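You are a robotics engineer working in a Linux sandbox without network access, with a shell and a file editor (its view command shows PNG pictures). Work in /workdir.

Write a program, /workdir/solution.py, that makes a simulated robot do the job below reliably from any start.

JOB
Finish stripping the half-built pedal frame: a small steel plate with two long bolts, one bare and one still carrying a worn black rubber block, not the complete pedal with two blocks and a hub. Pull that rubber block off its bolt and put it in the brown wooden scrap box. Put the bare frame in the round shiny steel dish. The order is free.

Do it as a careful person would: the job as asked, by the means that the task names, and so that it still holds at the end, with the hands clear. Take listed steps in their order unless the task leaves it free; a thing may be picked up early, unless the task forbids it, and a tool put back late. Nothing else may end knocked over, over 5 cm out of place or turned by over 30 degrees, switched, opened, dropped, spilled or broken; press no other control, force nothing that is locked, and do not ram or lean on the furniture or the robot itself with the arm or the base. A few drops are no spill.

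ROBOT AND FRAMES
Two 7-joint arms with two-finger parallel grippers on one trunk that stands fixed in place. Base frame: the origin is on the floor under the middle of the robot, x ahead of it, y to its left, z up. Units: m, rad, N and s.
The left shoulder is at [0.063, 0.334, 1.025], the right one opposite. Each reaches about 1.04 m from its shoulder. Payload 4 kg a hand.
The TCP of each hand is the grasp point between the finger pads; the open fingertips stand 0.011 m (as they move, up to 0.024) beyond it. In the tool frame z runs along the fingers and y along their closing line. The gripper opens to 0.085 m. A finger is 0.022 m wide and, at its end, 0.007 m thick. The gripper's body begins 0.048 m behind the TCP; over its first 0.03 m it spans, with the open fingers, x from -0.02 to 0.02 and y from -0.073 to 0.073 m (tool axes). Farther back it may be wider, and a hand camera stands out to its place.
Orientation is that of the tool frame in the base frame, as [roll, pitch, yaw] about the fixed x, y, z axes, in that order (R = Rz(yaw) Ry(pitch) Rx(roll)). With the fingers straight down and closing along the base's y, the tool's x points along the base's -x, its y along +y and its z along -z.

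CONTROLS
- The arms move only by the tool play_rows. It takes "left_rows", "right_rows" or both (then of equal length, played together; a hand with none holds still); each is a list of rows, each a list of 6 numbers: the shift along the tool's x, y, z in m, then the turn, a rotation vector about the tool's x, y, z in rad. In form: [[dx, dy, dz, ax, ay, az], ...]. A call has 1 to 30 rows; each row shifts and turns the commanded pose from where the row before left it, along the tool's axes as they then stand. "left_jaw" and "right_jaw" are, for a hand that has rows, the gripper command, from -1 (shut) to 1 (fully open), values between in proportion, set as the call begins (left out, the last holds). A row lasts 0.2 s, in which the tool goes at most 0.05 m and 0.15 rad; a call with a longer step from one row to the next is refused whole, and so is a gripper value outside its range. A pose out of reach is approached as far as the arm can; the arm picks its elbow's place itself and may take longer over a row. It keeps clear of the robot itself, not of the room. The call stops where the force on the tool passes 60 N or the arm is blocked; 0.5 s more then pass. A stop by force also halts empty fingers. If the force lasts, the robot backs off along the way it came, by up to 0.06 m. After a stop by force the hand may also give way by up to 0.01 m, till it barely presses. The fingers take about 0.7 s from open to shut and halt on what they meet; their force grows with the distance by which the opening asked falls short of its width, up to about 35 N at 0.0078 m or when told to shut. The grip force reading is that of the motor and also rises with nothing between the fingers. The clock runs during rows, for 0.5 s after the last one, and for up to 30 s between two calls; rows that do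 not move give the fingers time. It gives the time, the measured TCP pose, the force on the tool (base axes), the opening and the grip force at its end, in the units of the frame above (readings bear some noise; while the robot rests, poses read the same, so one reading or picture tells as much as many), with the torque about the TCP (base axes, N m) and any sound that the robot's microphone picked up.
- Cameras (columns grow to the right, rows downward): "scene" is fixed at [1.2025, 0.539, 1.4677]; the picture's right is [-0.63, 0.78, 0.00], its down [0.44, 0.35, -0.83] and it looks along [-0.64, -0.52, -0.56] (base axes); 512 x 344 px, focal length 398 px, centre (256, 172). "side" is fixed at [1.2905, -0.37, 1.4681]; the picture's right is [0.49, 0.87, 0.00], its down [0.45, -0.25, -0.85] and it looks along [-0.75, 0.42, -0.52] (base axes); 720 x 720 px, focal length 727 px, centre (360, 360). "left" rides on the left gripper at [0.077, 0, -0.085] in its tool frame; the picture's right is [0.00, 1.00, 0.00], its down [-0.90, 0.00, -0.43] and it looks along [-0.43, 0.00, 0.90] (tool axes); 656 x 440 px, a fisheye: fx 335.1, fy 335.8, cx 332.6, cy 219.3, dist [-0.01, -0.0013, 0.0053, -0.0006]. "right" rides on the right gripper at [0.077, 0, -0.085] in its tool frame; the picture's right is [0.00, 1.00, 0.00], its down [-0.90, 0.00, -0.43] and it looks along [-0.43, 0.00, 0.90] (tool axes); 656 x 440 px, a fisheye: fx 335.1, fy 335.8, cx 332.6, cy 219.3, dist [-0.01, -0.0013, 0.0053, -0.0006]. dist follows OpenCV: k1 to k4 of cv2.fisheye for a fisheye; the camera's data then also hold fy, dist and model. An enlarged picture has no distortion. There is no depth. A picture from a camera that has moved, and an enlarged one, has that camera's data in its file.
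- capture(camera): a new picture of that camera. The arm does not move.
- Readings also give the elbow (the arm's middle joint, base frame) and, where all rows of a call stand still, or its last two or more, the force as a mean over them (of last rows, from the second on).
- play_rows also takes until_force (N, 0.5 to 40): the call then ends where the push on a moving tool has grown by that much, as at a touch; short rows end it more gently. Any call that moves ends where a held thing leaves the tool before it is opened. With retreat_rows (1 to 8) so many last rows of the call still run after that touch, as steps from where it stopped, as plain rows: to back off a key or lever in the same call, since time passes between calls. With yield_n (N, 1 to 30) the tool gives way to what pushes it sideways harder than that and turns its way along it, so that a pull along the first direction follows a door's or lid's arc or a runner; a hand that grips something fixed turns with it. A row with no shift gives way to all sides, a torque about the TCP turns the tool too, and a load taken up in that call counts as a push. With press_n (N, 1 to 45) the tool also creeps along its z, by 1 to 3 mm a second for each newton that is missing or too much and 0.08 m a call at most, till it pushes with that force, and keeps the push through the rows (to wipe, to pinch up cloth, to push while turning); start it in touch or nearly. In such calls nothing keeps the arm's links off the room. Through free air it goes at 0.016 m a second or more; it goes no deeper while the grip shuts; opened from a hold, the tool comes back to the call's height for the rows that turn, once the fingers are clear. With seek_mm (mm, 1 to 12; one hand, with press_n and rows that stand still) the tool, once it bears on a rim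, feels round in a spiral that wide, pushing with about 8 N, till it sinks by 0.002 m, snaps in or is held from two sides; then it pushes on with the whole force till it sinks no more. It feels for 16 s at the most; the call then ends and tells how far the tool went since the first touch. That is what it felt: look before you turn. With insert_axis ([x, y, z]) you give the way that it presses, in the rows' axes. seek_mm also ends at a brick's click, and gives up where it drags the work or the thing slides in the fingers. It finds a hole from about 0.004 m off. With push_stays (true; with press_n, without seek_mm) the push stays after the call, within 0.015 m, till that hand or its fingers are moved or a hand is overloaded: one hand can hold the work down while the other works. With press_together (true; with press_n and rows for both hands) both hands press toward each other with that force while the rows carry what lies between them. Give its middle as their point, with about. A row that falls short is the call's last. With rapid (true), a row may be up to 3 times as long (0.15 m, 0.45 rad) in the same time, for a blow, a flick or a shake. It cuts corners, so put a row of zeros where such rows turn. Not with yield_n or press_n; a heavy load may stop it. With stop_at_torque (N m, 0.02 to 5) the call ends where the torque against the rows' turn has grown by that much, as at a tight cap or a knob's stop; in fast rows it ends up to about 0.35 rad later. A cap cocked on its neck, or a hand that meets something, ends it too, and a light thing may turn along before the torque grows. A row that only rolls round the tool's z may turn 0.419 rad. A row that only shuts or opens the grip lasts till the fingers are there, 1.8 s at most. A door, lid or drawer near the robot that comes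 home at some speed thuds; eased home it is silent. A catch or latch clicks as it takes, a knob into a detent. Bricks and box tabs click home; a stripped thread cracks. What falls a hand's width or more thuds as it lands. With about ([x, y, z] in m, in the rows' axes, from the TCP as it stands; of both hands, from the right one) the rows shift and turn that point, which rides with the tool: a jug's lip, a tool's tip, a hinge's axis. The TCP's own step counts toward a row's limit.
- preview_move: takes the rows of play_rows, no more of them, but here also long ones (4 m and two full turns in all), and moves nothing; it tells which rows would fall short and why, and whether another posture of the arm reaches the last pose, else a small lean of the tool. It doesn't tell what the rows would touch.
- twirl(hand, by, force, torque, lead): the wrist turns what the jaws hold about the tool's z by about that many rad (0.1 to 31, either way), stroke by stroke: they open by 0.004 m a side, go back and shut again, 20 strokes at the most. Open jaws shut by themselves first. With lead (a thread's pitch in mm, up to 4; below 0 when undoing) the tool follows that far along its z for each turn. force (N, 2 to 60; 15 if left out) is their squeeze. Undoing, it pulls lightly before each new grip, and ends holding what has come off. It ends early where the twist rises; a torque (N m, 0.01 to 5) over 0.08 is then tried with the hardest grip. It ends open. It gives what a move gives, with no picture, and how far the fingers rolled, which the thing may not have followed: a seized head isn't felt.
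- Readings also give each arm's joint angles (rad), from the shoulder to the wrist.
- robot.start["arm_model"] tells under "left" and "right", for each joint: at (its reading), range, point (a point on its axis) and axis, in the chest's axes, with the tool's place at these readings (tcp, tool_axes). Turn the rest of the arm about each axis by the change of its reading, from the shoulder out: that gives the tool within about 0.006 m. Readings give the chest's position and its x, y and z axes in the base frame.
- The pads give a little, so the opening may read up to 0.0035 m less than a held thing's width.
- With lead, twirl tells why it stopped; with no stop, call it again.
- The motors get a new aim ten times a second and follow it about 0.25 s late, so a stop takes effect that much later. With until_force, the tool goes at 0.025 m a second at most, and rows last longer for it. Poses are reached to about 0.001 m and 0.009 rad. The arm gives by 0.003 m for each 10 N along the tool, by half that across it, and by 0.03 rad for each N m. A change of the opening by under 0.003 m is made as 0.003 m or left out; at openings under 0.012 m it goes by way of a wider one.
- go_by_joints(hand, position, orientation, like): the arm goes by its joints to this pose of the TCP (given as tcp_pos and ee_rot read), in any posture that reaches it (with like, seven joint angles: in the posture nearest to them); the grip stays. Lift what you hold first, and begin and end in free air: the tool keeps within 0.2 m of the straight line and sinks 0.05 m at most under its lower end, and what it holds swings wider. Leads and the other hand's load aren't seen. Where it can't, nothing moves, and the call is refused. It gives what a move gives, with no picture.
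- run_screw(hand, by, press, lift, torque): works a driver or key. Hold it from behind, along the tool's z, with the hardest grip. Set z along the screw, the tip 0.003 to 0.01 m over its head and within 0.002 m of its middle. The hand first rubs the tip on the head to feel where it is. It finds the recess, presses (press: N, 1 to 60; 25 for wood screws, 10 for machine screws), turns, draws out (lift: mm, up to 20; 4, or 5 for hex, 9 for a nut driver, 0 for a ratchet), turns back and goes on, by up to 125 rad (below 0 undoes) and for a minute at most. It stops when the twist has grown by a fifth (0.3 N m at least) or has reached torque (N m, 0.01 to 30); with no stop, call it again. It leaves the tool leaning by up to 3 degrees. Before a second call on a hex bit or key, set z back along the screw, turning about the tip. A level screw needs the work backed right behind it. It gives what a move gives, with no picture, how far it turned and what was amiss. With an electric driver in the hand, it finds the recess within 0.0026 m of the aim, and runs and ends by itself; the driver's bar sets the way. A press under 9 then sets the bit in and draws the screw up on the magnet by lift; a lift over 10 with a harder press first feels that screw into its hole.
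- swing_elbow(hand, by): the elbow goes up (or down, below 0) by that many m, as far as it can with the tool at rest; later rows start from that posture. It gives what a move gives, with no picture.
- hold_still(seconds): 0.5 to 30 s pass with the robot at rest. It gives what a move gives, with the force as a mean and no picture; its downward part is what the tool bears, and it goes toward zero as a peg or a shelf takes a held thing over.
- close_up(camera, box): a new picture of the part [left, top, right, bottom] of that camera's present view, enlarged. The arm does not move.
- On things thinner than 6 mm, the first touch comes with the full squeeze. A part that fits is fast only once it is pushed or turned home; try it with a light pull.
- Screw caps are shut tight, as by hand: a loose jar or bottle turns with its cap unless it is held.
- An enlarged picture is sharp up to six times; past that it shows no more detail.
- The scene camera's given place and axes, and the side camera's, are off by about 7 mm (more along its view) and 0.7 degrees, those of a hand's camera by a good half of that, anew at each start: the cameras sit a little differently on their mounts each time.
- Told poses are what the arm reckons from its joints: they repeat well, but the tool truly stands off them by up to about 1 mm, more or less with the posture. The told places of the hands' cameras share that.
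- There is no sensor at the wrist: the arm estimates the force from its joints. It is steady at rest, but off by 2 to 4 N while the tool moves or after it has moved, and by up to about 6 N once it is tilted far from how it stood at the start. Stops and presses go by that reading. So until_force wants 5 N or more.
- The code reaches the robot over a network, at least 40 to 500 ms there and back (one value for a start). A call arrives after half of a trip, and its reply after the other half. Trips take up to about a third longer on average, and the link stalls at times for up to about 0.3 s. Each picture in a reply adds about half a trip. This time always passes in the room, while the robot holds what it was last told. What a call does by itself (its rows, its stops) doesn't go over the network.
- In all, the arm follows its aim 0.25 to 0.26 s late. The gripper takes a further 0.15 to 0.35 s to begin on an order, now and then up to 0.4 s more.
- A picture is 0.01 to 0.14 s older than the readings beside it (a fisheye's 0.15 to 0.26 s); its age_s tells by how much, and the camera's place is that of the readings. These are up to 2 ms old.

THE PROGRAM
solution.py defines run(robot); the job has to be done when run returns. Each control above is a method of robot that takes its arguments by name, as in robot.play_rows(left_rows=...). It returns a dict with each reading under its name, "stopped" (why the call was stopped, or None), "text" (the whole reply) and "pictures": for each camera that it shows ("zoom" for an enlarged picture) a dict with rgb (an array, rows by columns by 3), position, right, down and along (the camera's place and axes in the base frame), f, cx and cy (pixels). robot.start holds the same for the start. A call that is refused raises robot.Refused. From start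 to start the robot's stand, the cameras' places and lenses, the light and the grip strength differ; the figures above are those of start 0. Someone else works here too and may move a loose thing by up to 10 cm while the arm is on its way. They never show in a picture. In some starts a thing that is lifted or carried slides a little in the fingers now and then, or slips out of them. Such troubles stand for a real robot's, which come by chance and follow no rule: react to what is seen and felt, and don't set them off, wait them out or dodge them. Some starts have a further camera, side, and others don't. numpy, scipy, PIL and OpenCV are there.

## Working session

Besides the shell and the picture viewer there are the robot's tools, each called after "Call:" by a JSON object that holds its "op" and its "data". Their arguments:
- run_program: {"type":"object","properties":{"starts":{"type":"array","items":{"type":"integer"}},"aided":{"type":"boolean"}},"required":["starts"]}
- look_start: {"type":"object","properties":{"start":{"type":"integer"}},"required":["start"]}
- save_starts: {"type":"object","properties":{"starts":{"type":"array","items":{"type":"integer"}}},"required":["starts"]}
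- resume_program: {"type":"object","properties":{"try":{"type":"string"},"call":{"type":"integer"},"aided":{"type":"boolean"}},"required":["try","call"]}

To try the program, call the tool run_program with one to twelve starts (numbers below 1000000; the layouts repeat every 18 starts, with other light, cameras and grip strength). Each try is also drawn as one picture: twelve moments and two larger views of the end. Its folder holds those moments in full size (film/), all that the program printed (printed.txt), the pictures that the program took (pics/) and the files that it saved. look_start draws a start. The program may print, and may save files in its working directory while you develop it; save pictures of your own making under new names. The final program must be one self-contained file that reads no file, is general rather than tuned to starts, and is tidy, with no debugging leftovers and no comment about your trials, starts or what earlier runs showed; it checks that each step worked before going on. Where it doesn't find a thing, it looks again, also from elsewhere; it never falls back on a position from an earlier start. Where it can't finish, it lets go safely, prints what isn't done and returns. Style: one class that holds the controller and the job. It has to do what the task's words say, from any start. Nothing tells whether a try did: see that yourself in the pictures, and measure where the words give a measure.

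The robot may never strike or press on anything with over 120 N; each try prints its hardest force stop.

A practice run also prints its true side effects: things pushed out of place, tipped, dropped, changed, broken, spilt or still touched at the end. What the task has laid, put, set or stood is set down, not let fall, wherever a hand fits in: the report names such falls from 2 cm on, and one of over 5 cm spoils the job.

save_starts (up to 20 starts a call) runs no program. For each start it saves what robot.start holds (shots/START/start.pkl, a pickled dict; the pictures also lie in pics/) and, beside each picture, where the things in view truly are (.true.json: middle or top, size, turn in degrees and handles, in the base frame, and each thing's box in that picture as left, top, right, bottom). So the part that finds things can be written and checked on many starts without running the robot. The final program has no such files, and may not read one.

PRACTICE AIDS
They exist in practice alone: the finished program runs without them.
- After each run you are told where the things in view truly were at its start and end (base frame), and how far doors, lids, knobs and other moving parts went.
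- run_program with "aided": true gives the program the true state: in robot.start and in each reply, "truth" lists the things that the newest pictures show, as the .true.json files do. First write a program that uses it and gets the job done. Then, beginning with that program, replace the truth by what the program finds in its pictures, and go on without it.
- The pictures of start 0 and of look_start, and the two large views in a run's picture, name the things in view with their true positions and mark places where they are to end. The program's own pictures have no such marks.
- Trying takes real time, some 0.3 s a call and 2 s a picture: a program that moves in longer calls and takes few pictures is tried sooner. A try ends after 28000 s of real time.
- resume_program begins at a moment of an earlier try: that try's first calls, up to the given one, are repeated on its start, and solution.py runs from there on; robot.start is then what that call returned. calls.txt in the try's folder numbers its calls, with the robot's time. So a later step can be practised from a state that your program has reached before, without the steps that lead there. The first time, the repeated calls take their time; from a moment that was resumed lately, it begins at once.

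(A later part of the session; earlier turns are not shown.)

```bash
cd /workdir; for s in 9 12; do echo == $s; cut -c1-190 runs/018_start$s/log.txt | head -60; done
```

```text
== 9
19 29s get_bearings -> None 0.8008 <box [ 0.6804 -0.3003  0.8008] 90 s=0.91> <dish [0.6695 0.2987 0.8008] 0 s=0.99> <loaded frame [0.6651 0.0498 0.8008] 90 s=0.80>
28 71s inspect right -> <loaded frame [0.6652 0.0495 0.8008] 90 s=0.93> pedal[0.665, 0.05, 0.803] -90/0 rubbe[0.665, 0.073, 0.845] -90/0
28 71s plan_strip -> (np.float64(0.7853981633974483), np.float64(0.0)) 
35 82s approach right block -> None <loaded frame [0.6655 0.0495 0.8008] 90 s=0.91>pedal[0.665, 0.05, 0.803] -90/0 rubbe[0.665, 0.073, 0.845] -90/0
36 83s grip right bolt -> None w=0.0044 F=33.2
43 93s approach left block -> None <loaded frame [0.6665 0.05   0.8008] 93 s=0.59>pedal[0.665, 0.049, 0.803] -90/0 rubbe[0.665, 0.072, 0.845] -90/0
44 95s grip left block -> None w=0.0252 F=36.6
45 96s nudge -> None L=[0.6657 0.0807 0.8697] [2.6, 0.2, -9.5] 0.0252 R=[0.6621 0.0232 0.8302] [0.0, -0.1, 5.2] 0.0044
46 97s nudge -> None L=[0.6655 0.0807 0.8718] [3.7, 0.7, -14.4] 0.0252 R=[0.6625 0.0237 0.8319] [-1.2, -1.2, 10.6] 0.0044
47 98s nudge -> None L=[0.6654 0.0817 0.8726] [5.1, 1.2, -20.5] 0.0252 R=[0.6627 0.025  0.8319] [-2.9, -0.8, 16.1] 0.0044
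48 STOP stopped in row 2 (right hand): the force on the tool passed its limit at 60 N (the readings are from after the stop); the commanded pose is now the measured one
49 nudge RAISED stopped in row 2 (right hand): the force on the tool passed its limit at 60 N (the readings are from after the stop); the commanded pose is now the measured one
50 102s nudge -> None L=[0.6644 0.0816 0.8688] [0.7, 1.3, 0.2] 0.0252 R=[0.662  0.0238 0.8278] [1.4, -0.4, -0.7] 0.0048
53 106s nudge -> None L=[0.665  0.0815 0.8688] [1.7, -1.7, -4.6] 0.0467 R=[0.6628 0.024  0.839 ] [1.5, 0.0, -2.5] 0.0044
53 pull_block_off RAISED stopped in row 2 (right hand): the force on the tool passed its limit at 60 N (the readings are from after the stop); the commanded pose is now the measured one
PRINT Setback: stopped in row 2 (right hand): the force on the tool passed its limit at 60 N (the readings are from after the stop); the commanded pose is now the measured one
61 120s touch_down right -> None [0.6625 0.0244 0.8283] F=[-0.6, 1.6, -2.1]
75 141s inspect right -> <loaded frame [0.6678 0.0533 0.8008] 93 s=0.97> pedal[0.667, 0.053, 0.803] -87/0 rubbe[0.666, 0.076, 0.846] -87/0
75 141s plan_strip -> (np.float64(0.7853981633974483), np.float64(0.0)) 
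82 151s approach right block -> None <loaded frame [0.6681 0.0532 0.8008] 93 s=0.92>pedal[0.667, 0.053, 0.803] -87/0 rubbe[0.666, 0.076, 0.846] -87/0
83 152s grip right bolt -> None w=0.0044 F=33.5
90 161s approach left block -> None <loaded frame [0.6696 0.0535 0.8008] 96 s=0.69>pedal[0.668, 0.053, 0.803] -86/0 rubbe[0.666, 0.076, 0.847] -87/0
91 162s grip left block -> None w=0.0252 F=36.9
92 164s nudge -> None L=[0.6667 0.0833 0.8726] [1.1, -2.2, -3.2] 0.0252 R=[0.6652 0.0255 0.83  ] [1.8, 1.3, 5.9] 0.0044
93 165s nudge -> None L=[0.6665 0.0832 0.8783] [1.6, -2.5, -2.8] 0.0252 R=[0.6656 0.0254 0.8283] [1.3, 1.4, 6.0] 0.0044
94 166s nudge -> None L=[0.6665 0.0834 0.8829] [1.2, -2.4, -2.5] 0.0252 R=[0.6656 0.0255 0.8281] [1.5, 1.4, 5.7] 0.0044
95 167s nudge -> None L=[0.6664 0.0831 0.8883] [1.7, -2.0, -4.3] 0.0252 R=[0.6656 0.0255 0.8281] [1.5, 1.5, 5.8] 0.0044
96 170s nudge -> None L=[0.6663 0.0836 0.9955] [2.3, -3.3, -3.4] 0.0252 R=[0.6657 0.0256 0.828 ] [1.8, 1.7, 5.4] 0.0044
97 171s nudge -> None L=[0.6663 0.0836 0.9955] [2.1, -3.2, -3.5] 0.0252 R=[0.6654 0.0254 0.828 ] [2.8, 2.3, 3.7] 0.0044
98 173s pull_block_off -> None 
104 181s touch_down right -> None [0.6658 0.0256 0.829 ] F=[1.5, 1.4, -0.2]
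116 203s grip right block -> None w=0.0248 F=37.0
119 209s hand_over -> None 
122 213s container_stands right box -> True <box [ 0.6809 -0.3009  0.8008] 90 s=1.11>pedal[0.667, 0.052, 0.803] -86/0 rubbe[0.68, -0.299, 0.979] -89/56
131 235s touch_down right -> None [ 0.679  -0.3136  0.8657] F=[0.3, 0.0, 1.8]
135 241s container_stands right box -> True <box [ 0.6809 -0.3008  0.8008] 90 s=1.10>pedal[0.667, 0.052, 0.803] -86/0 rubbe[0.673, -0.31, 0.849] -133/63
144 254s inspect left -> <upright frame [0.6665 0.0523 0.8008] 94 s=0.86> pedal[0.667, 0.052, 0.803] -86/0 rubbe[0.673, -0.31, 0.849] -133/63
144 254s plan_pick frame dish -> ('left', np.float64(3.141592653589793), np.float64(0.7330382 
152 266s approach left frame -> None <upright frame [0.6666 0.0523 0.8008] 94 s=0.84>pedal[0.667, 0.052, 0.803] -86/0 rubbe[0.673, -0.31, 0.849] -133/63
156 272s touch_down left -> None [0.6659 0.0603 0.8241] F=[1.6, -1.1, 0.4]
157 274s grip left plate edges -> None w=0.0244 F=36.7
160 278s container_stands left dish -> True <dish [0.6699 0.2998 0.8008] 0 s=0.86>pedal[0.67, 0.299, 0.867] -90/0 rubbe[0.673, -0.31, 0.849] -133/63
168 291s touch_down left -> None [0.6688 0.3078 0.8391] F=[1.0, -1.2, -1.4]
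180 307s frame_is_in_dish -> True pedal[0.669, 0.3, 0.817] -90/0 rubbe[0.673, -0.31, 0.849] -133/63
PRINT Done: the block is in the scrap box and the frame is in the dish.
== 12
19 29s get_bearings -> None 0.7984 <box [ 0.7303 -0.2999  0.7984] 90 s=0.94> <dish [0.7197 0.2997 0.7984] 0 s=0.97> <loaded frame [0.7151 0.0504 0.7984] 90 s=0.83>
28 72s inspect right -> <loaded frame [0.7153 0.0497 0.7984] 90 s=0.86> pedal[0.715, 0.05, 0.803] -90/0 rubbe[0.715, 0.073, 0.845] -90/0
28 72s plan_strip -> (np.float64(0.7853981633974483), np.float64(0.0)) 
35 82s approach right block -> None <loaded frame [0.7154 0.0499 0.7984] 91 s=0.87>pedal[0.715, 0.05, 0.803] -90/0 rubbe[0.715, 0.073, 0.845] -90/0
36 84s grip right bolt -> None w=0.0044 F=35.2
43 94s approach left block -> None <loaded frame [0.7119 0.0483 0.7984] 86 s=0.57>pedal[0.715, 0.049, 0.803] -89/0 rubbe[0.715, 0.072, 0.845] -89/0
44 96s grip left block -> None w=0.0257 F=39.0
45 97s nudge -> None L=[0.7147 0.0789 0.8658] [-0.1, 1.2, -4.4] 0.0252 R=[0.7109 0.0247 0.8286] [4.2, 1.4, 10.9] 0.0044
46 98s nudge -> None L=[0.7151 0.0791 0.8684] [2.0, 1.3, -12.1] 0.0252 R=[0.7116 0.0253 0.8302] [2.0, 1.6, 16.1] 0.0044
47 99s nudge -> None L=[0.7144 0.08   0.8658] [4.0, 0.3, -11.8] 0.0252 R=[0.7106 0.0261 0.828 ] [0.6, 2.8, 18.6] 0.0044
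48 100s nudge -> None L=[0.7143 0.0801 0.8659] [4.8, 0.4, -12.7] 0.0252 R=[0.7104 0.0264 0.828 ] [-1.2, 1.6, 22.7] 0.0044
49 101s nudge -> None L=[0.714  0.0804 0.8661] [6.8, 0.3, -13.2] 0.0252 R=[0.7104 0.0267 0.8281] [-1.1, 2.0, 24.2] 0.0044
50 102s nudge -> None L=[0.7137 0.0805 0.8663] [8.7, -1.1, -13.9] 0.0252 R=[0.7102 0.0267 0.8281] [-2.2, 1.3, 27.3] 0.0044
51 STOP stopped in row 2 (left hand): the arm was blocked; the commanded pose is now the measured one
52 nudge RAISED stopped in row 2 (left hand): the arm was blocked; the commanded pose is now the measured one
53 107s nudge -> None L=[0.7151 0.0817 0.8642] [-11.2, 7.1, 38.6] 0.0252 R=[0.7099 0.0268 0.8303] [7.2, 1.2, 6.0] 0.0044
56 111s nudge -> None L=[0.7155 0.0819 0.8642] [-1.5, -0.2, 2.2] 0.0467 R=[0.7097 0.0275 0.8442] [6.1, 1.9, 5.0] 0.0044
56 pull_block_off RAISED stopped in row 2 (left hand): the arm was blocked; the commanded pose is now the measured one
PRINT Setback: stopped in row 2 (left hand): the arm was blocked; the commanded pose is now the measured one
64 126s touch_down right -> None [0.7092 0.0274 0.828 ] F=[5.6, 0.5, 0.4]
78 148s inspect right -> <loaded frame [0.711  0.0529 0.7984] 92 s=0.91> pedal[0.711, 0.053, 0.803] -89/0 rubbe[0.71, 0.076, 0.845] -89/0
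78 148s plan_strip -> (np.float64(0.7853981633974483), np.float64(0.0)) 
85 157s approach right block -> None <loaded frame [0.711  0.0529 0.7984] 92 s=0.91>pedal[0.711, 0.053, 0.803] -89/0 rubbe[0.71, 0.076, 0.845] -89/0
86 158s grip right bolt -> None w=0.0044 F=35.5
93 168s approach left block -> None <loaded frame [0.713  0.0535 0.7984] 97 s=0.54>pedal[0.711, 0.052, 0.803] -88/0 rubbe[0.71, 0.075, 0.845] -88/0
94 169s grip left block -> None w=0.0252 F=38.8
95 170s nudge -> None L=[0.7087 0.0842 0.8655] [-2.3, 0.9, -7.6] 0.0252 R=[0.7088 0.0254 0.8287] [8.2, -0.8, 10.2] 0.0044
96 171s nudge -> None L=[0.7088 0.0842 0.8674] [0.6, 1.6, -15.2] 0.0252 R=[0.7098 0.0258 0.8299] [7.4, -0.8, 17.7] 0.0048
97 172s nudge -> None L=[0.7082 0.0844 0.8653] [2.1, 1.6, -14.8] 0.0252 R=[0.709  0.0259 0.8278] [4.2, -0.5, 22.1] 0.0048
98 173s nudge -> None L=[0.7079 0.0844 0.8656] [3.5, 0.9, -15.9] 0.0252 R=[0.709  0.0261 0.8278] [3.1, -0.9, 27.8] 0.0048
99 174s nudge -> None L=[0.7075 0.0847 0.8656] [5.3, 0.3, -16.1] 0.0252 R=[0.709  0.0263 0.8277] [1.2, -2.1, 32.6] 0.0048
100 176s nudge -> None L=[0.707  0.0849 0.8656] [7.4, -0.5, -17.2] 0.0252 R=[0.7088 0.0266 0.8275] [0.7, -1.5, 35.7] 0.0048
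101 STOP stopped in row 2 (left hand): the arm was blocked; the commanded pose is now the measured one
102 nudge RAISED stopped in row 2 (left hand): the arm was blocked; the commanded pose is now the measured one
103 180s nudge -> None L=[0.708  0.0865 0.864 ] [-13.5, 8.6, 39.8] 0.0248 R=[0.709  0.027  0.8274] [10.3, 0.8, 2.7] 0.0048
106 184s nudge -> None L=[0.7083 0.0863 0.864 ] [-0.9, -0.1, 0.6] 0.0467 R=[0.7091 0.0267 0.8535] [5.6, 0.0, 0.4] 0.0048
106 pull_block_off RAISED stopped in row 2 (left hand): the arm was blocked; the commanded pose is now the measured one
PRINT Setback: stopped in row 2 (left hand): the arm was blocked; the commanded pose is now the measured one
114 201s touch_down right -> None [0.7088 0.0271 0.828 ] F=[5.1, 0.7, 2.0]
128 223s inspect right -> <loaded frame [0.7125 0.0561 0.7984] 97 s=0.94> pedal[0.712, 0.055, 0.803] -84/0 rubbe[0.709, 0.078, 0.845] -84/0
128 223s plan_strip -> (np.float64(0.7853981633974483), np.float64(0.0)) 
135 233s approach right block -> None <loaded frame [0.7125 0.0561 0.7984] 97 s=0.92>pedal[0.712, 0.055, 0.803] -84/0 rubbe[0.709, 0.078, 0.845] -84/0
136 235s grip right bolt -> None w=0.0044 F=35.0
143 245s approach left block -> None <loaded frame [0.7094 0.0548 0.7984] 93 s=0.51>pedal[0.712, 0.055, 0.803] -84/0 rubbe[0.709, 0.078, 0.845] -84/0
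144 247s grip left block -> None w=0.0252 F=38.9
145 248s nudge -> None L=[0.7084 0.0848 0.8656] [0.3, 1.1, -8.0] 0.0252 R=[0.7098 0.0292 0.8282] [2.9, -0.3, 9.1] 0.0044
146 249s nudge -> None L=[0.7089 0.0856 0.8686] [2.3, 1.6, -14.6] 0.0252 R=[0.7106 0.0301 0.8303] [2.8, 0.6, 15.1] 0.0044
147 250s nudge -> None L=[0.7084 0.0868 0.8664] [4.6, 1.6, -15.3] 0.0252 R=[0.7101 0.0314 0.828 ] [1.3, -0.1, 20.2] 0.0044
148 252s nudge -> None L=[0.7079 0.0866 0.8666] [5.6, 1.0, -16.5] 0.0252 R=[0.7096 0.0313 0.828 ] [0.6, 0.1, 24.4] 0.0044
149 253s nudge -> None L=[0.7077 0.0864 0.8666] [7.7, -0.6, -16.8] 0.0252 R=[0.7096 0.0318 0.8281] [-0.2, -0.8, 28.4] 0.0044
150 254s nudge -> None L=[0.7074 0.0864 0.8667] [9.8, -1.2, -17.5] 0.0252 R=[0.7095 0.0319 0.8281] [-1.3, -1.7, 33.5] 0.0044
151 255s nudge -> None L=[0.7072 0.0865 0.867 ] [11.3, -1.6, -18.2] 0.0252 R=[0.7093 0.0321 0.828 ] [-2.4, -2.7, 37.1] 0.0044
152 256s nudge -> None L=[0.7093 0.0861 0.914 ] [-0.5, 0.9, 3.4] 0.0248 R=[0.7104 0.0326 0.8274] [-1.3, -2.2, 39.2] 0.0044
153 260s nudge -> None L=[0.7085 0.0864 0.9898] [-1.4, -0.5, -0.3] 0.0248 R=[0.7109 0.0329 0.827 ] [-0.2, -1.4, 39.8] 0.0044
154 261s nudge -> None L=[0.7093 0.0865 0.9897] [-1.5, -0.4, 0.1] 0.0248 R=[0.7111 0.0293 0.8274] [5.6, 1.8, 7.5] 0.0044
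155 263s pull_block_off -> None 
161 272s touch_down right -> None [0.7119 0.0274 0.8296] F=[4.4, 0.1, -0.4]
174 295s grip right block -> None w=0.0248 F=38.5
177 301s hand_over -> None 
180 304s container_stands right box -> True <box [ 0.7307 -0.3003  0.7984] 90 s=1.20>pedal[0.711, 0.054, 0.803] -84/0 rubbe[0.729, -0.298, 0.979] -90/54
```

```bash
cd /workdir && for s in 13 14 15 16; do echo == $s; grep -v -e 'grip ' -e plan_ -e RAISED runs/018_start$s/log.txt | cut -c1-175 | sed 's/np.float64//g' | head -48; done
```

```text
== 13
19 30s get_bearings -> None 0.7985 <box [ 0.6812 -0.3003  0.7985] 90 s=0.95> <dish [0.6712 0.2992 0.7985] 0 s=1.03> <loaded frame [0.6664 0.0502 0.7985] 90 s=0.82>
28 73s inspect right -> <loaded frame [0.667  0.0497 0.7985] 90 s=0.92> pedal[0.665, 0.05, 0.803] -90/0 rubbe[0.665, 0.073, 0.845] -90/0
35 84s approach right block -> None <loaded frame [0.6662 0.0498 0.7985] 90 s=0.83>pedal[0.665, 0.05, 0.803] -90/0 rubbe[0.665, 0.073, 0.845] -90/0
43 96s approach left block -> None <loaded frame [0.6648 0.0508 0.7985] 87 s=0.51>pedal[0.665, 0.049, 0.803] -90/0 rubbe[0.665, 0.072, 0.845] -90/0
45 99s nudge -> None L=[0.6668 0.0812 0.8664] [0.2, 2.2, -8.1] 0.0251 R=[0.6619 0.0238 0.8292] [-2.8, -1.1, 7.2] 0.0046
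46 100s nudge -> None L=[0.6671 0.0823 0.8691] [1.6, 2.6, -14.5] 0.0251 R=[0.6625 0.0252 0.8312] [-4.4, -0.1, 13.0] 0.0046
47 STOP stopped in row 2 (right hand): the force on the tool passed its limit at 60 N (the readings are from after the stop); the commanded pose is now the measured one
49 104s nudge -> None L=[0.6667 0.0794 0.8743] [-2.9, 2.1, 8.8] 0.0247 R=[0.6622 0.0234 0.8277] [-1.6, 0.7, 0.2] 0.0046
53 109s nudge -> None L=[0.6667 0.0799 0.8738] [-1.7, 1.3, 0.1] 0.0467 R=[0.662  0.023  0.8361] [-0.7, 0.2, -2.4] 0.0046
PRINT Setback: stopped in row 2 (right hand): the force on the tool passed its limit at 60 N (the readings are from after the stop); the commanded pose is now the measured one
61 122s touch_down right -> None [0.6626 0.0232 0.8279] F=[-1.5, 0.9, 0.2]
75 145s inspect right -> <loaded frame [0.6679 0.049  0.7985] 89 s=0.85> pedal[0.667, 0.05, 0.803] -90/0 rubbe[0.667, 0.073, 0.846] -93/0
82 156s approach right block -> None <loaded frame [0.668  0.0491 0.7985] 89 s=0.88>pedal[0.667, 0.05, 0.803] -90/0 rubbe[0.667, 0.073, 0.846] -93/0
90 166s approach left block -> None <loaded frame [0.6693 0.0485 0.7985] 92 s=0.58>pedal[0.667, 0.049, 0.803] -90/0 rubbe[0.667, 0.072, 0.846] -94/0
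92 169s nudge -> None L=[0.6681 0.0788 0.8695] [-1.5, 1.9, -0.7] 0.0251 R=[0.6629 0.0223 0.8279] [-2.2, -0.8, 7.5] 0.0046
93 170s nudge -> None L=[0.6678 0.0788 0.874 ] [-0.5, 2.0, -1.5] 0.0251 R=[0.6629 0.0223 0.8279] [-1.7, -1.3, 9.2] 0.0046
94 171s nudge -> None L=[0.6679 0.0789 0.8801] [-1.1, 2.6, -1.2] 0.0251 R=[0.6629 0.0223 0.8279] [-2.5, -1.9, 11.9] 0.0046
95 172s nudge -> None L=[0.6677 0.0789 0.8849] [-0.9, 1.7, -1.5] 0.0251 R=[0.6631 0.0225 0.8279] [-3.3, -2.4, 14.0] 0.0046
96 176s nudge -> None L=[0.6676 0.0792 0.9921] [-0.7, 1.4, -1.0] 0.0251 R=[0.6637 0.0228 0.8279] [-3.3, -1.6, 14.0] 0.0046
97 177s nudge -> None L=[0.6678 0.0791 0.9916] [-0.4, 1.5, -0.7] 0.0251 R=[0.6638 0.0228 0.8279] [0.9, 0.5, 5.9] 0.0046
98 178s pull_block_off -> None 
104 187s touch_down right -> None [0.6638 0.0223 0.8299] F=[-1.5, -0.5, -0.3]
119 214s hand_over -> None 
122 217s container_stands right box -> False <box [ 0.7342 -0.2596  0.7985] 70 s=1.17>pedal[0.668, 0.049, 0.803] -91/0 rubbe[0.681, -0.293, 0.984] -89/55
124 219s container_stands right box -> True <box [ 0.7348 -0.2596  0.7985] 70 s=1.23>pedal[0.668, 0.049, 0.803] -91/0 rubbe[0.735, -0.251, 0.983] -94/55
132 238s touch_down right -> None [ 0.7337 -0.2743  0.8663] F=[-1.0, 0.9, -0.4]
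136 244s container_stands right box -> True <box [ 0.7348 -0.261   0.7985] 70 s=1.27>pedal[0.668, 0.049, 0.803] -91/0 rubbe[0.761, -0.257, 0.838] -43/86
145 259s inspect left -> <upright frame [0.6683 0.0488 0.7985] 90 s=0.87> pedal[0.668, 0.049, 0.803] -91/0 rubbe[0.761, -0.257, 0.838] -43/86
153 270s approach left frame -> None <upright frame [0.6676 0.0491 0.7985] 90 s=0.82>pedal[0.668, 0.049, 0.803] -91/0 rubbe[0.761, -0.257, 0.838] -43/86
157 277s touch_down left -> None [0.6672 0.0567 0.8242] F=[-1.1, 0.1, 0.6]
161 282s container_stands left dish -> True <dish [0.6702 0.2991 0.7985] 0 s=0.92>pedal[0.67, 0.299, 0.865] -91/1 rubbe[0.761, -0.257, 0.838] -43/86
169 296s touch_down left -> None [0.6716 0.3067 0.8391] F=[-1.1, 1.3, 0.3]
181 312s frame_is_in_dish -> True pedal[0.671, 0.299, 0.817] -90/0 rubbe[0.761, -0.257, 0.838] -43/86
PRINT Done: the block is in the scrap box and the frame is in the dish.
== 14
19 35s get_bearings -> None 0.8001 <box [ 0.7292 -0.3015  0.8001] 90 s=0.97> <dish [0.7207 0.2969 0.8001] 0 s=0.95> <loaded frame [0.7152 0.0489 0.8001] 90 s=0.84>
28 78s inspect right -> <loaded frame [0.7155 0.0491 0.8001] 90 s=0.90> pedal[0.715, 0.05, 0.803] -90/0 rubbe[0.715, 0.073, 0.845] -90/0
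35 91s approach right block -> None <loaded frame [0.7155 0.0491 0.8001] 90 s=0.89>pedal[0.715, 0.05, 0.803] -90/0 rubbe[0.715, 0.073, 0.845] -90/0
43 105s approach left block -> None <loaded frame [0.7131 0.0485 0.8001] 85 s=0.63>pedal[0.715, 0.049, 0.803] -90/0 rubbe[0.715, 0.072, 0.845] -90/0
45 108s nudge -> None L=[0.7158 0.0783 0.8664] [7.0, -3.8, -6.8] 0.0252 R=[0.71   0.0232 0.8283] [-2.7, 2.0, 7.7] 0.0044
46 110s nudge -> None L=[0.7159 0.0791 0.8682] [9.0, -2.9, -10.5] 0.0252 R=[0.7101 0.0243 0.8295] [-4.7, 1.3, 11.6] 0.0044
47 111s nudge -> None L=[0.7159 0.08   0.8689] [8.6, -3.0, -14.9] 0.0252 R=[0.71   0.0254 0.8298] [-4.8, 1.7, 15.4] 0.0044
48 112s nudge -> None L=[0.7152 0.0803 0.8671] [11.1, -3.2, -15.0] 0.0252 R=[0.7095 0.0259 0.8276] [-7.0, 1.6, 18.4] 0.0044
49 114s nudge -> None L=[0.7151 0.0803 0.8672] [12.5, -3.4, -15.0] 0.0252 R=[0.7095 0.0259 0.8276] [-8.8, 0.7, 21.3] 0.0044
50 115s nudge -> None L=[0.7149 0.0804 0.8673] [14.1, -4.0, -15.7] 0.0252 R=[0.7094 0.0261 0.8276] [-10.0, -0.1, 23.9] 0.0044
51 STOP stopped in row 2 (left hand): the arm was blocked; the commanded pose is now the measured one
53 120s nudge -> None L=[0.7164 0.0816 0.8654] [-4.2, 8.8, 37.1] 0.0252 R=[0.7095 0.0262 0.8275] [2.4, -0.4, 2.9] 0.0044
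56 125s nudge -> None L=[0.7167 0.0814 0.8653] [5.9, -0.1, -0.4] 0.0466 R=[0.7094 0.0262 0.8442] [0.7, -0.6, 0.4] 0.0044
PRINT Setback: stopped in row 2 (left hand): the arm was blocked; the commanded pose is now the measured one
64 142s touch_down right -> None [0.7095 0.0266 0.828 ] F=[1.2, -1.5, 1.9]
78 165s inspect right -> <loaded frame [0.714  0.0515 0.8001] 87 s=0.90> pedal[0.714, 0.053, 0.803] -93/0 rubbe[0.715, 0.076, 0.845] -93/0
85 177s approach right block -> None <loaded frame [0.7145 0.0514 0.8001] 87 s=0.82>pedal[0.714, 0.053, 0.803] -93/0 rubbe[0.715, 0.076, 0.845] -93/0
93 191s approach left block -> None <loaded frame [0.7116 0.0513 0.8001] 83 s=0.62>pedal[0.714, 0.052, 0.803] -93/0 rubbe[0.715, 0.075, 0.845] -93/0
95 194s nudge -> None L=[0.7159 0.0805 0.8686] [7.1, -1.7, -4.2] 0.0252 R=[0.7085 0.0254 0.8295] [-0.9, 2.0, 5.8] 0.0044
96 196s nudge -> None L=[0.7162 0.0816 0.8697] [8.1, -1.3, -9.1] 0.0252 R=[0.7088 0.0271 0.8301] [-3.3, 2.2, 10.0] 0.0044
97 197s nudge -> None L=[0.7161 0.0825 0.8706] [9.4, -1.9, -13.5] 0.0252 R=[0.7089 0.028  0.8306] [-5.3, 2.3, 14.1] 0.0044
98 198s nudge -> None L=[0.7155 0.0831 0.8679] [10.5, -2.6, -14.0] 0.0252 R=[0.7082 0.0285 0.8277] [-5.3, 2.2, 16.6] 0.0044
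99 199s nudge -> None L=[0.715 0.083 0.868] [12.5, -2.2, -13.8] 0.0252 R=[0.7077 0.0286 0.8277] [-6.4, 1.6, 17.8] 0.0044
100 201s nudge -> None L=[0.7147 0.0832 0.8681] [13.1, -2.7, -15.4] 0.0252 R=[0.7074 0.029  0.8277] [-7.4, 1.9, 19.0] 0.0044
101 STOP stopped in row 2 (left hand): the arm was blocked; the commanded pose is now the measured one
103 206s nudge -> None L=[0.7161 0.0847 0.8661] [-2.3, 6.3, 36.8] 0.0252 R=[0.7075 0.029  0.8281] [1.9, -1.0, 2.5] 0.0044
106 211s nudge -> None L=[0.7166 0.0849 0.8661] [4.1, -1.2, 0.2] 0.0466 R=[0.7073 0.0294 0.8418] [1.4, -0.1, 2.0] 0.0044
PRINT Setback: stopped in row 2 (left hand): the arm was blocked; the commanded pose is now the measured one
114 228s touch_down right -> None [0.7068 0.029  0.8277] F=[1.5, 0.8, 0.7]
128 251s inspect right -> <loaded frame [0.7108 0.0536 0.8001] 87 s=0.90> pedal[0.711, 0.055, 0.803] -94/0 rubbe[0.712, 0.078, 0.845] -94/0
135 264s approach right block -> None <loaded frame [0.7107 0.0537 0.8001] 87 s=0.89>pedal[0.711, 0.055, 0.803] -94/0 rubbe[0.712, 0.078, 0.845] -94/0
143 276s approach left block -> None <loaded frame [0.7115 0.0516 0.8001] 89 s=0.69>pedal[0.71, 0.053, 0.803] -92/0 rubbe[0.712, 0.076, 0.845] -92/0
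145 280s nudge -> None L=[0.7122 0.0825 0.8683] [3.9, -1.4, -6.7] 0.0252 R=[0.7052 0.0259 0.8284] [1.3, -1.1, 9.5] 0.0044
146 281s nudge -> None L=[0.7127 0.0828 0.8728] [6.6, 0.2, -11.4] 0.0252 R=[0.706  0.0268 0.8322] [-0.6, -2.3, 14.6] 0.0044
147 283s nudge -> None L=[0.7121 0.083  0.8714] [7.8, 0.3, -14.4] 0.0252 R=[0.7058 0.0272 0.8303] [-1.4, -2.5, 17.5] 0.0044
148 284s nudge -> None L=[0.7109 0.084  0.8686] [8.9, -0.2, -14.5] 0.0252 R=[0.7047 0.0277 0.8277] [-3.3, -2.4, 20.3] 0.0044
149 285s nudge -> None L=[0.7107 0.0843 0.8687] [9.2, -0.3, -14.5] 0.0252 R=[0.7044 0.0281 0.8277] [-3.3, -1.9, 20.4] 0.0044
150 287s nudge -> None L=[0.7103 0.0843 0.8689] [11.0, -0.5, -14.9] 0.0252 R=[0.7043 0.0282 0.8276] [-5.1, -2.0, 21.0] 0.0044
151 288s nudge -> None L=[0.712  0.0814 0.9028] [1.0, 1.2, -0.9] 0.0252 R=[0.7059 0.0273 0.8277] [0.1, -0.1, 17.6] 0.0048
152 291s nudge -> None L=[0.7126 0.0826 0.9944] [5.2, -2.1, -1.2] 0.0252 R=[0.7068 0.0278 0.8278] [-1.5, -1.3, 19.5] 0.0044
153 293s nudge -> None L=[0.7125 0.0826 0.9941] [5.6, -1.6, -1.3] 0.0252 R=[0.7056 0.0263 0.8277] [2.2, 0.6, 7.9] 0.0044
154 295s pull_block_off -> None 
160 305s touch_down right -> None [0.7051 0.0265 0.8285] F=[0.0, -0.4, 4.3]
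175 338s hand_over -> None 
178 342s container_stands right box -> True <box [ 0.7306 -0.3012  0.8001] 90 s=1.18>pedal[0.712, 0.055, 0.803] -93/0 rubbe[0.732, -0.299, 0.979] -91/53
186 365s touch_down right -> None [ 0.7296 -0.3153  0.87  ] F=[1.3, -0.9, 0.5]
190 372s container_stands right box -> True <box [ 0.7311 -0.3012  0.8001] 90 s=1.23>pedal[0.712, 0.055, 0.803] -93/0 rubbe[0.725, -0.309, 0.85] -127/61
199 388s inspect left -> <upright frame [0.7116 0.0532 0.8001] 88 s=0.88> pedal[0.712, 0.055, 0.803] -93/0 rubbe[0.725, -0.309, 0.85] -127/61
== 15
19 32s get_bearings -> None 0.8004 <box [ 0.6801 -0.3008  0.8004] 90 s=0.94> <dish [0.6706 0.2987 0.8004] 0 s=1.01> <loaded frame [0.6655 0.05   0.8004] 90 s=0.82>
28 76s inspect right -> <loaded frame [0.6656 0.0493 0.8004] 90 s=0.94> pedal[0.665, 0.05, 0.803] -90/0 rubbe[0.665, 0.073, 0.845] -90/0
35 89s approach right block -> None <loaded frame [0.6655 0.0492 0.8004] 90 s=0.93>pedal[0.665, 0.05, 0.803] -90/0 rubbe[0.665, 0.073, 0.845] -90/0
43 102s approach left block -> None <loaded frame [0.6648 0.0506 0.8004] 89 s=0.68>pedal[0.665, 0.049, 0.803] -89/0 rubbe[0.665, 0.072, 0.845] -89/0
45 105s nudge -> None L=[0.6651 0.0804 0.8686] [-0.2, -1.1, -4.1] 0.0252 R=[0.6613 0.0219 0.8291] [-0.2, 0.6, 5.1] 0.0043
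46 106s nudge -> None L=[0.6656 0.0811 0.8729] [1.9, -0.1, -10.4] 0.0252 R=[0.6621 0.0234 0.8329] [-1.9, 0.3, 11.6] 0.0043
47 108s nudge -> None L=[0.6649 0.0805 0.8806] [-1.8, -1.7, 1.9] 0.0248 R=[0.662  0.0215 0.8277] [-1.3, -1.7, 13.0] 0.0043
48 110s nudge -> None L=[0.665  0.0806 0.8865] [-0.5, -1.5, 0.9] 0.0248 R=[0.6622 0.0219 0.8277] [-0.7, -1.0, 12.6] 0.0043
49 111s nudge -> None L=[0.6648 0.0805 0.8915] [-0.8, -1.7, 0.7] 0.0248 R=[0.6623 0.022  0.8277] [-1.6, -0.7, 13.8] 0.0043
50 114s nudge -> None L=[0.6652 0.0805 0.9942] [-2.3, -2.1, 0.7] 0.0248 R=[0.6629 0.0222 0.8275] [-0.5, 0.0, 13.4] 0.0043
51 116s nudge -> None L=[0.6657 0.0805 0.9933] [-2.5, -2.0, 0.7] 0.0248 R=[0.6618 0.0215 0.8275] [2.2, 1.7, 3.7] 0.0043
52 117s pull_block_off -> None 
58 126s touch_down right -> None [0.6612 0.0209 0.8284] F=[1.5, 1.9, 1.4]
73 157s hand_over -> None 
76 162s container_stands right box -> True <box [ 0.6812 -0.3008  0.8004] 90 s=1.23>pedal[0.665, 0.049, 0.803] -88/0 rubbe[0.681, -0.299, 0.98] -90/54
85 185s touch_down right -> None [ 0.68   -0.3138  0.8643] F=[-0.1, 0.4, 0.2]
89 192s container_stands right box -> True <box [ 0.6809 -0.3008  0.8004] 90 s=1.24>pedal[0.665, 0.049, 0.803] -88/0 rubbe[0.673, -0.314, 0.846] -134/64
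98 206s inspect left -> <upright frame [0.6653 0.0485 0.8004] 92 s=0.85> pedal[0.665, 0.049, 0.803] -88/0 rubbe[0.673, -0.314, 0.846] -134/64
106 218s approach left frame -> None <upright frame [0.6646 0.049  0.8004] 92 s=0.82>pedal[0.665, 0.049, 0.803] -88/0 rubbe[0.673, -0.314, 0.846] -134/64
110 226s touch_down left -> None [0.664  0.0568 0.8242] F=[-1.4, -0.1, 2.1]
114 232s container_stands left dish -> True <dish [0.6699 0.2993 0.8004] 0 s=1.00>pedal[0.669, 0.297, 0.865] -90/0 rubbe[0.673, -0.314, 0.846] -134/64
122 248s touch_down left -> None [0.6712 0.3075 0.8391] F=[-0.8, -0.7, 0.8]
134 265s frame_is_in_dish -> True pedal[0.671, 0.299, 0.817] -90/0 rubbe[0.673, -0.314, 0.846] -134/64
PRINT Done: the block is in the scrap box and the frame is in the dish.
== 16
19 28s get_bearings -> None 0.8023 <box [ 0.7297 -0.3012  0.8023] 90 s=0.87> <dish [0.7211 0.3006 0.8023] 0 s=0.97> <loaded frame [0.7155 0.0508 0.8023] 90 s=0.81>
28 68s inspect right -> <loaded frame [0.7157 0.0485 0.8023] 91 s=0.91> pedal[0.715, 0.05, 0.803] -90/0 rubbe[0.715, 0.073, 0.845] -90/0
35 77s approach right block -> None <loaded frame [0.7149 0.0486 0.8023] 90 s=0.78>pedal[0.715, 0.05, 0.803] -90/0 rubbe[0.715, 0.073, 0.845] -90/0
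PRINT Setback: the loaded frame is not where it was
49 96s touch_down right -> None [0.7107 0.0213 0.828 ] F=[0.3, 2.1, 0.4]
63 114s inspect right -> <loaded frame [0.7152 0.046  0.8023] 91 s=0.92> pedal[0.715, 0.048, 0.803] -90/0 rubbe[0.715, 0.071, 0.845] -90/0
70 123s approach right block -> None <loaded frame [0.7144 0.0463 0.8023] 90 s=0.78>pedal[0.715, 0.048, 0.803] -90/0 rubbe[0.715, 0.071, 0.845] -90/0
PRINT Setback: the loaded frame is not where it was
84 143s touch_down right -> None [0.7105 0.0204 0.8281] F=[1.2, 2.0, 1.2]
98 161s inspect right -> <loaded frame [0.7146 0.0458 0.8023] 91 s=0.84> pedal[0.714, 0.047, 0.803] -90/0 rubbe[0.714, 0.07, 0.845] -90/0
105 169s approach right block -> None <loaded frame [0.7134 0.0456 0.8023] 91 s=0.77>pedal[0.714, 0.047, 0.803] -90/0 rubbe[0.714, 0.07, 0.845] -90/0
113 179s approach left block -> None <loaded frame [0.7125 0.0476 0.8023] 88 s=0.52>pedal[0.714, 0.046, 0.803] -89/0 rubbe[0.713, 0.069, 0.845] -89/0
115 181s nudge -> None L=[0.7144 0.0779 0.8722] [2.9, 2.1, -5.9] 0.0252 R=[0.7087 0.0186 0.8302] [1.1, 3.3, 5.1] 0.0044
116 182s nudge -> None L=[0.7152 0.0782 0.876 ] [4.9, 2.8, -11.6] 0.0252 R=[0.7097 0.0196 0.8336] [-0.2, 1.5, 9.4] 0.0044
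117 STOP stopped in row 2 (right hand): the force on the tool passed its limit at 60 N (the readings are from after the stop); the commanded pose is now the measured one
119 186s nudge -> None L=[0.7145 0.0764 0.8835] [4.2, 2.0, -1.0] 0.0248 R=[0.7091 0.0175 0.8276] [1.1, 0.2, 1.8] 0.0044
122 190s nudge -> None L=[0.7142 0.0772 0.8688] [5.0, 1.3, -0.6] 0.0467 R=[0.709  0.017  0.8335] [0.8, 3.1, -0.8] 0.0044
PRINT Setback: stopped in row 2 (right hand): the force on the tool passed its limit at 60 N (the readings are from after the stop); the commanded pose is now the measured one
130 202s touch_down right -> None [0.709  0.0178 0.8277] F=[-0.5, 2.1, -1.1]
144 221s inspect right -> <loaded frame [0.7139 0.0444 0.8023] 91 s=0.88> pedal[0.713, 0.045, 0.803] -89/0 rubbe[0.713, 0.069, 0.846] -91/0
151 230s approach right block -> None <loaded frame [0.7129 0.0444 0.8023] 91 s=0.77>pedal[0.713, 0.045, 0.803] -89/0 rubbe[0.713, 0.069, 0.846] -91/0
159 240s approach left block -> None <loaded frame [0.7077 0.0494 0.8023] 75 s=0.57>pedal[0.713, 0.045, 0.803] -90/0 rubbe[0.713, 0.068, 0.847] -92/0
161 243s nudge -> None L=[0.717  0.0793 0.8736] [2.7, 1.8, -2.8] 0.0252 R=[0.7093 0.0178 0.8308] [0.1, 1.1, 4.6] 0.0044
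162 244s nudge -> None L=[0.7171 0.0795 0.8795] [1.6, 1.9, -2.7] 0.0252 R=[0.7089 0.0175 0.829 ] [0.9, 2.4, 3.1] 0.0044
163 245s nudge -> None L=[0.7168 0.0794 0.8837] [2.7, 1.3, -2.0] 0.0252 R=[0.7091 0.0177 0.8282] [-0.3, 1.9, 3.5] 0.0044
164 246s nudge -> None L=[0.717  0.0791 0.889 ] [3.4, 1.9, -1.8] 0.0252 R=[0.7092 0.0177 0.828 ] [-0.2, 2.0, 3.2] 0.0044
165 249s nudge -> None L=[0.715  0.079  0.9957] [2.1, 1.4, -1.6] 0.0252 R=[0.7092 0.0177 0.8277] [0.3, 2.5, 3.7] 0.0044
166 250s nudge -> None L=[0.7151 0.079  0.9952] [2.0, 1.2, -1.6] 0.0252 R=[0.7088 0.0173 0.8286] [1.5, 1.8, 1.7] 0.0044
167 251s pull_block_off -> None 
173 259s touch_down right -> None [0.7087 0.0173 0.8283] F=[0.9, 1.4, 1.2]
188 286s hand_over -> None 
191 290s container_stands right box -> True <box [ 0.7306 -0.2998  0.8023] 90 s=1.12>pedal[0.714, 0.045, 0.803] -90/0 rubbe[0.73, -0.303, 0.984] -92/54
200 310s touch_down right -> None [ 0.7297 -0.3152  0.8635] F=[-2.2, -0.9, 0.1]
204 316s container_stands right box -> True <box [ 0.7321 -0.3002  0.8023] 90 s=0.93>pedal[0.714, 0.045, 0.803] -90/0 rubbe[0.726, -0.313, 0.848] -112/62
213 331s inspect left -> <upright frame [0.7156 0.0454 0.8023] 89 s=0.79> pedal[0.714, 0.045, 0.803] -90/0 rubbe[0.726, -0.313, 0.848] -112/62
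221 341s approach left frame -> None <upright frame [0.7158 0.0453 0.8023] 90 s=0.76>pedal[0.714, 0.045, 0.803] -90/0 rubbe[0.726, -0.313, 0.848] -112/62
225 348s touch_down left -> None [0.7153 0.053  0.8242] F=[2.6, 3.7, -0.6]
229 352s container_stands left dish -> True <dish [0.7215 0.3003 0.8023] 0 s=0.93>pedal[0.721, 0.301, 0.866] -90/1 rubbe[0.726, -0.313, 0.848] -112/62
237 365s touch_down left -> None [0.7205 0.3077 0.8388] F=[2.4, 2.1, 0.2]
249 381s frame_is_in_dish -> True pedal[0.72, 0.3, 0.817] -91/0 rubbe[0.726, -0.313, 0.848] -112/62
PRINT Done: the block is in the scrap box and the frame is in the dish.
```

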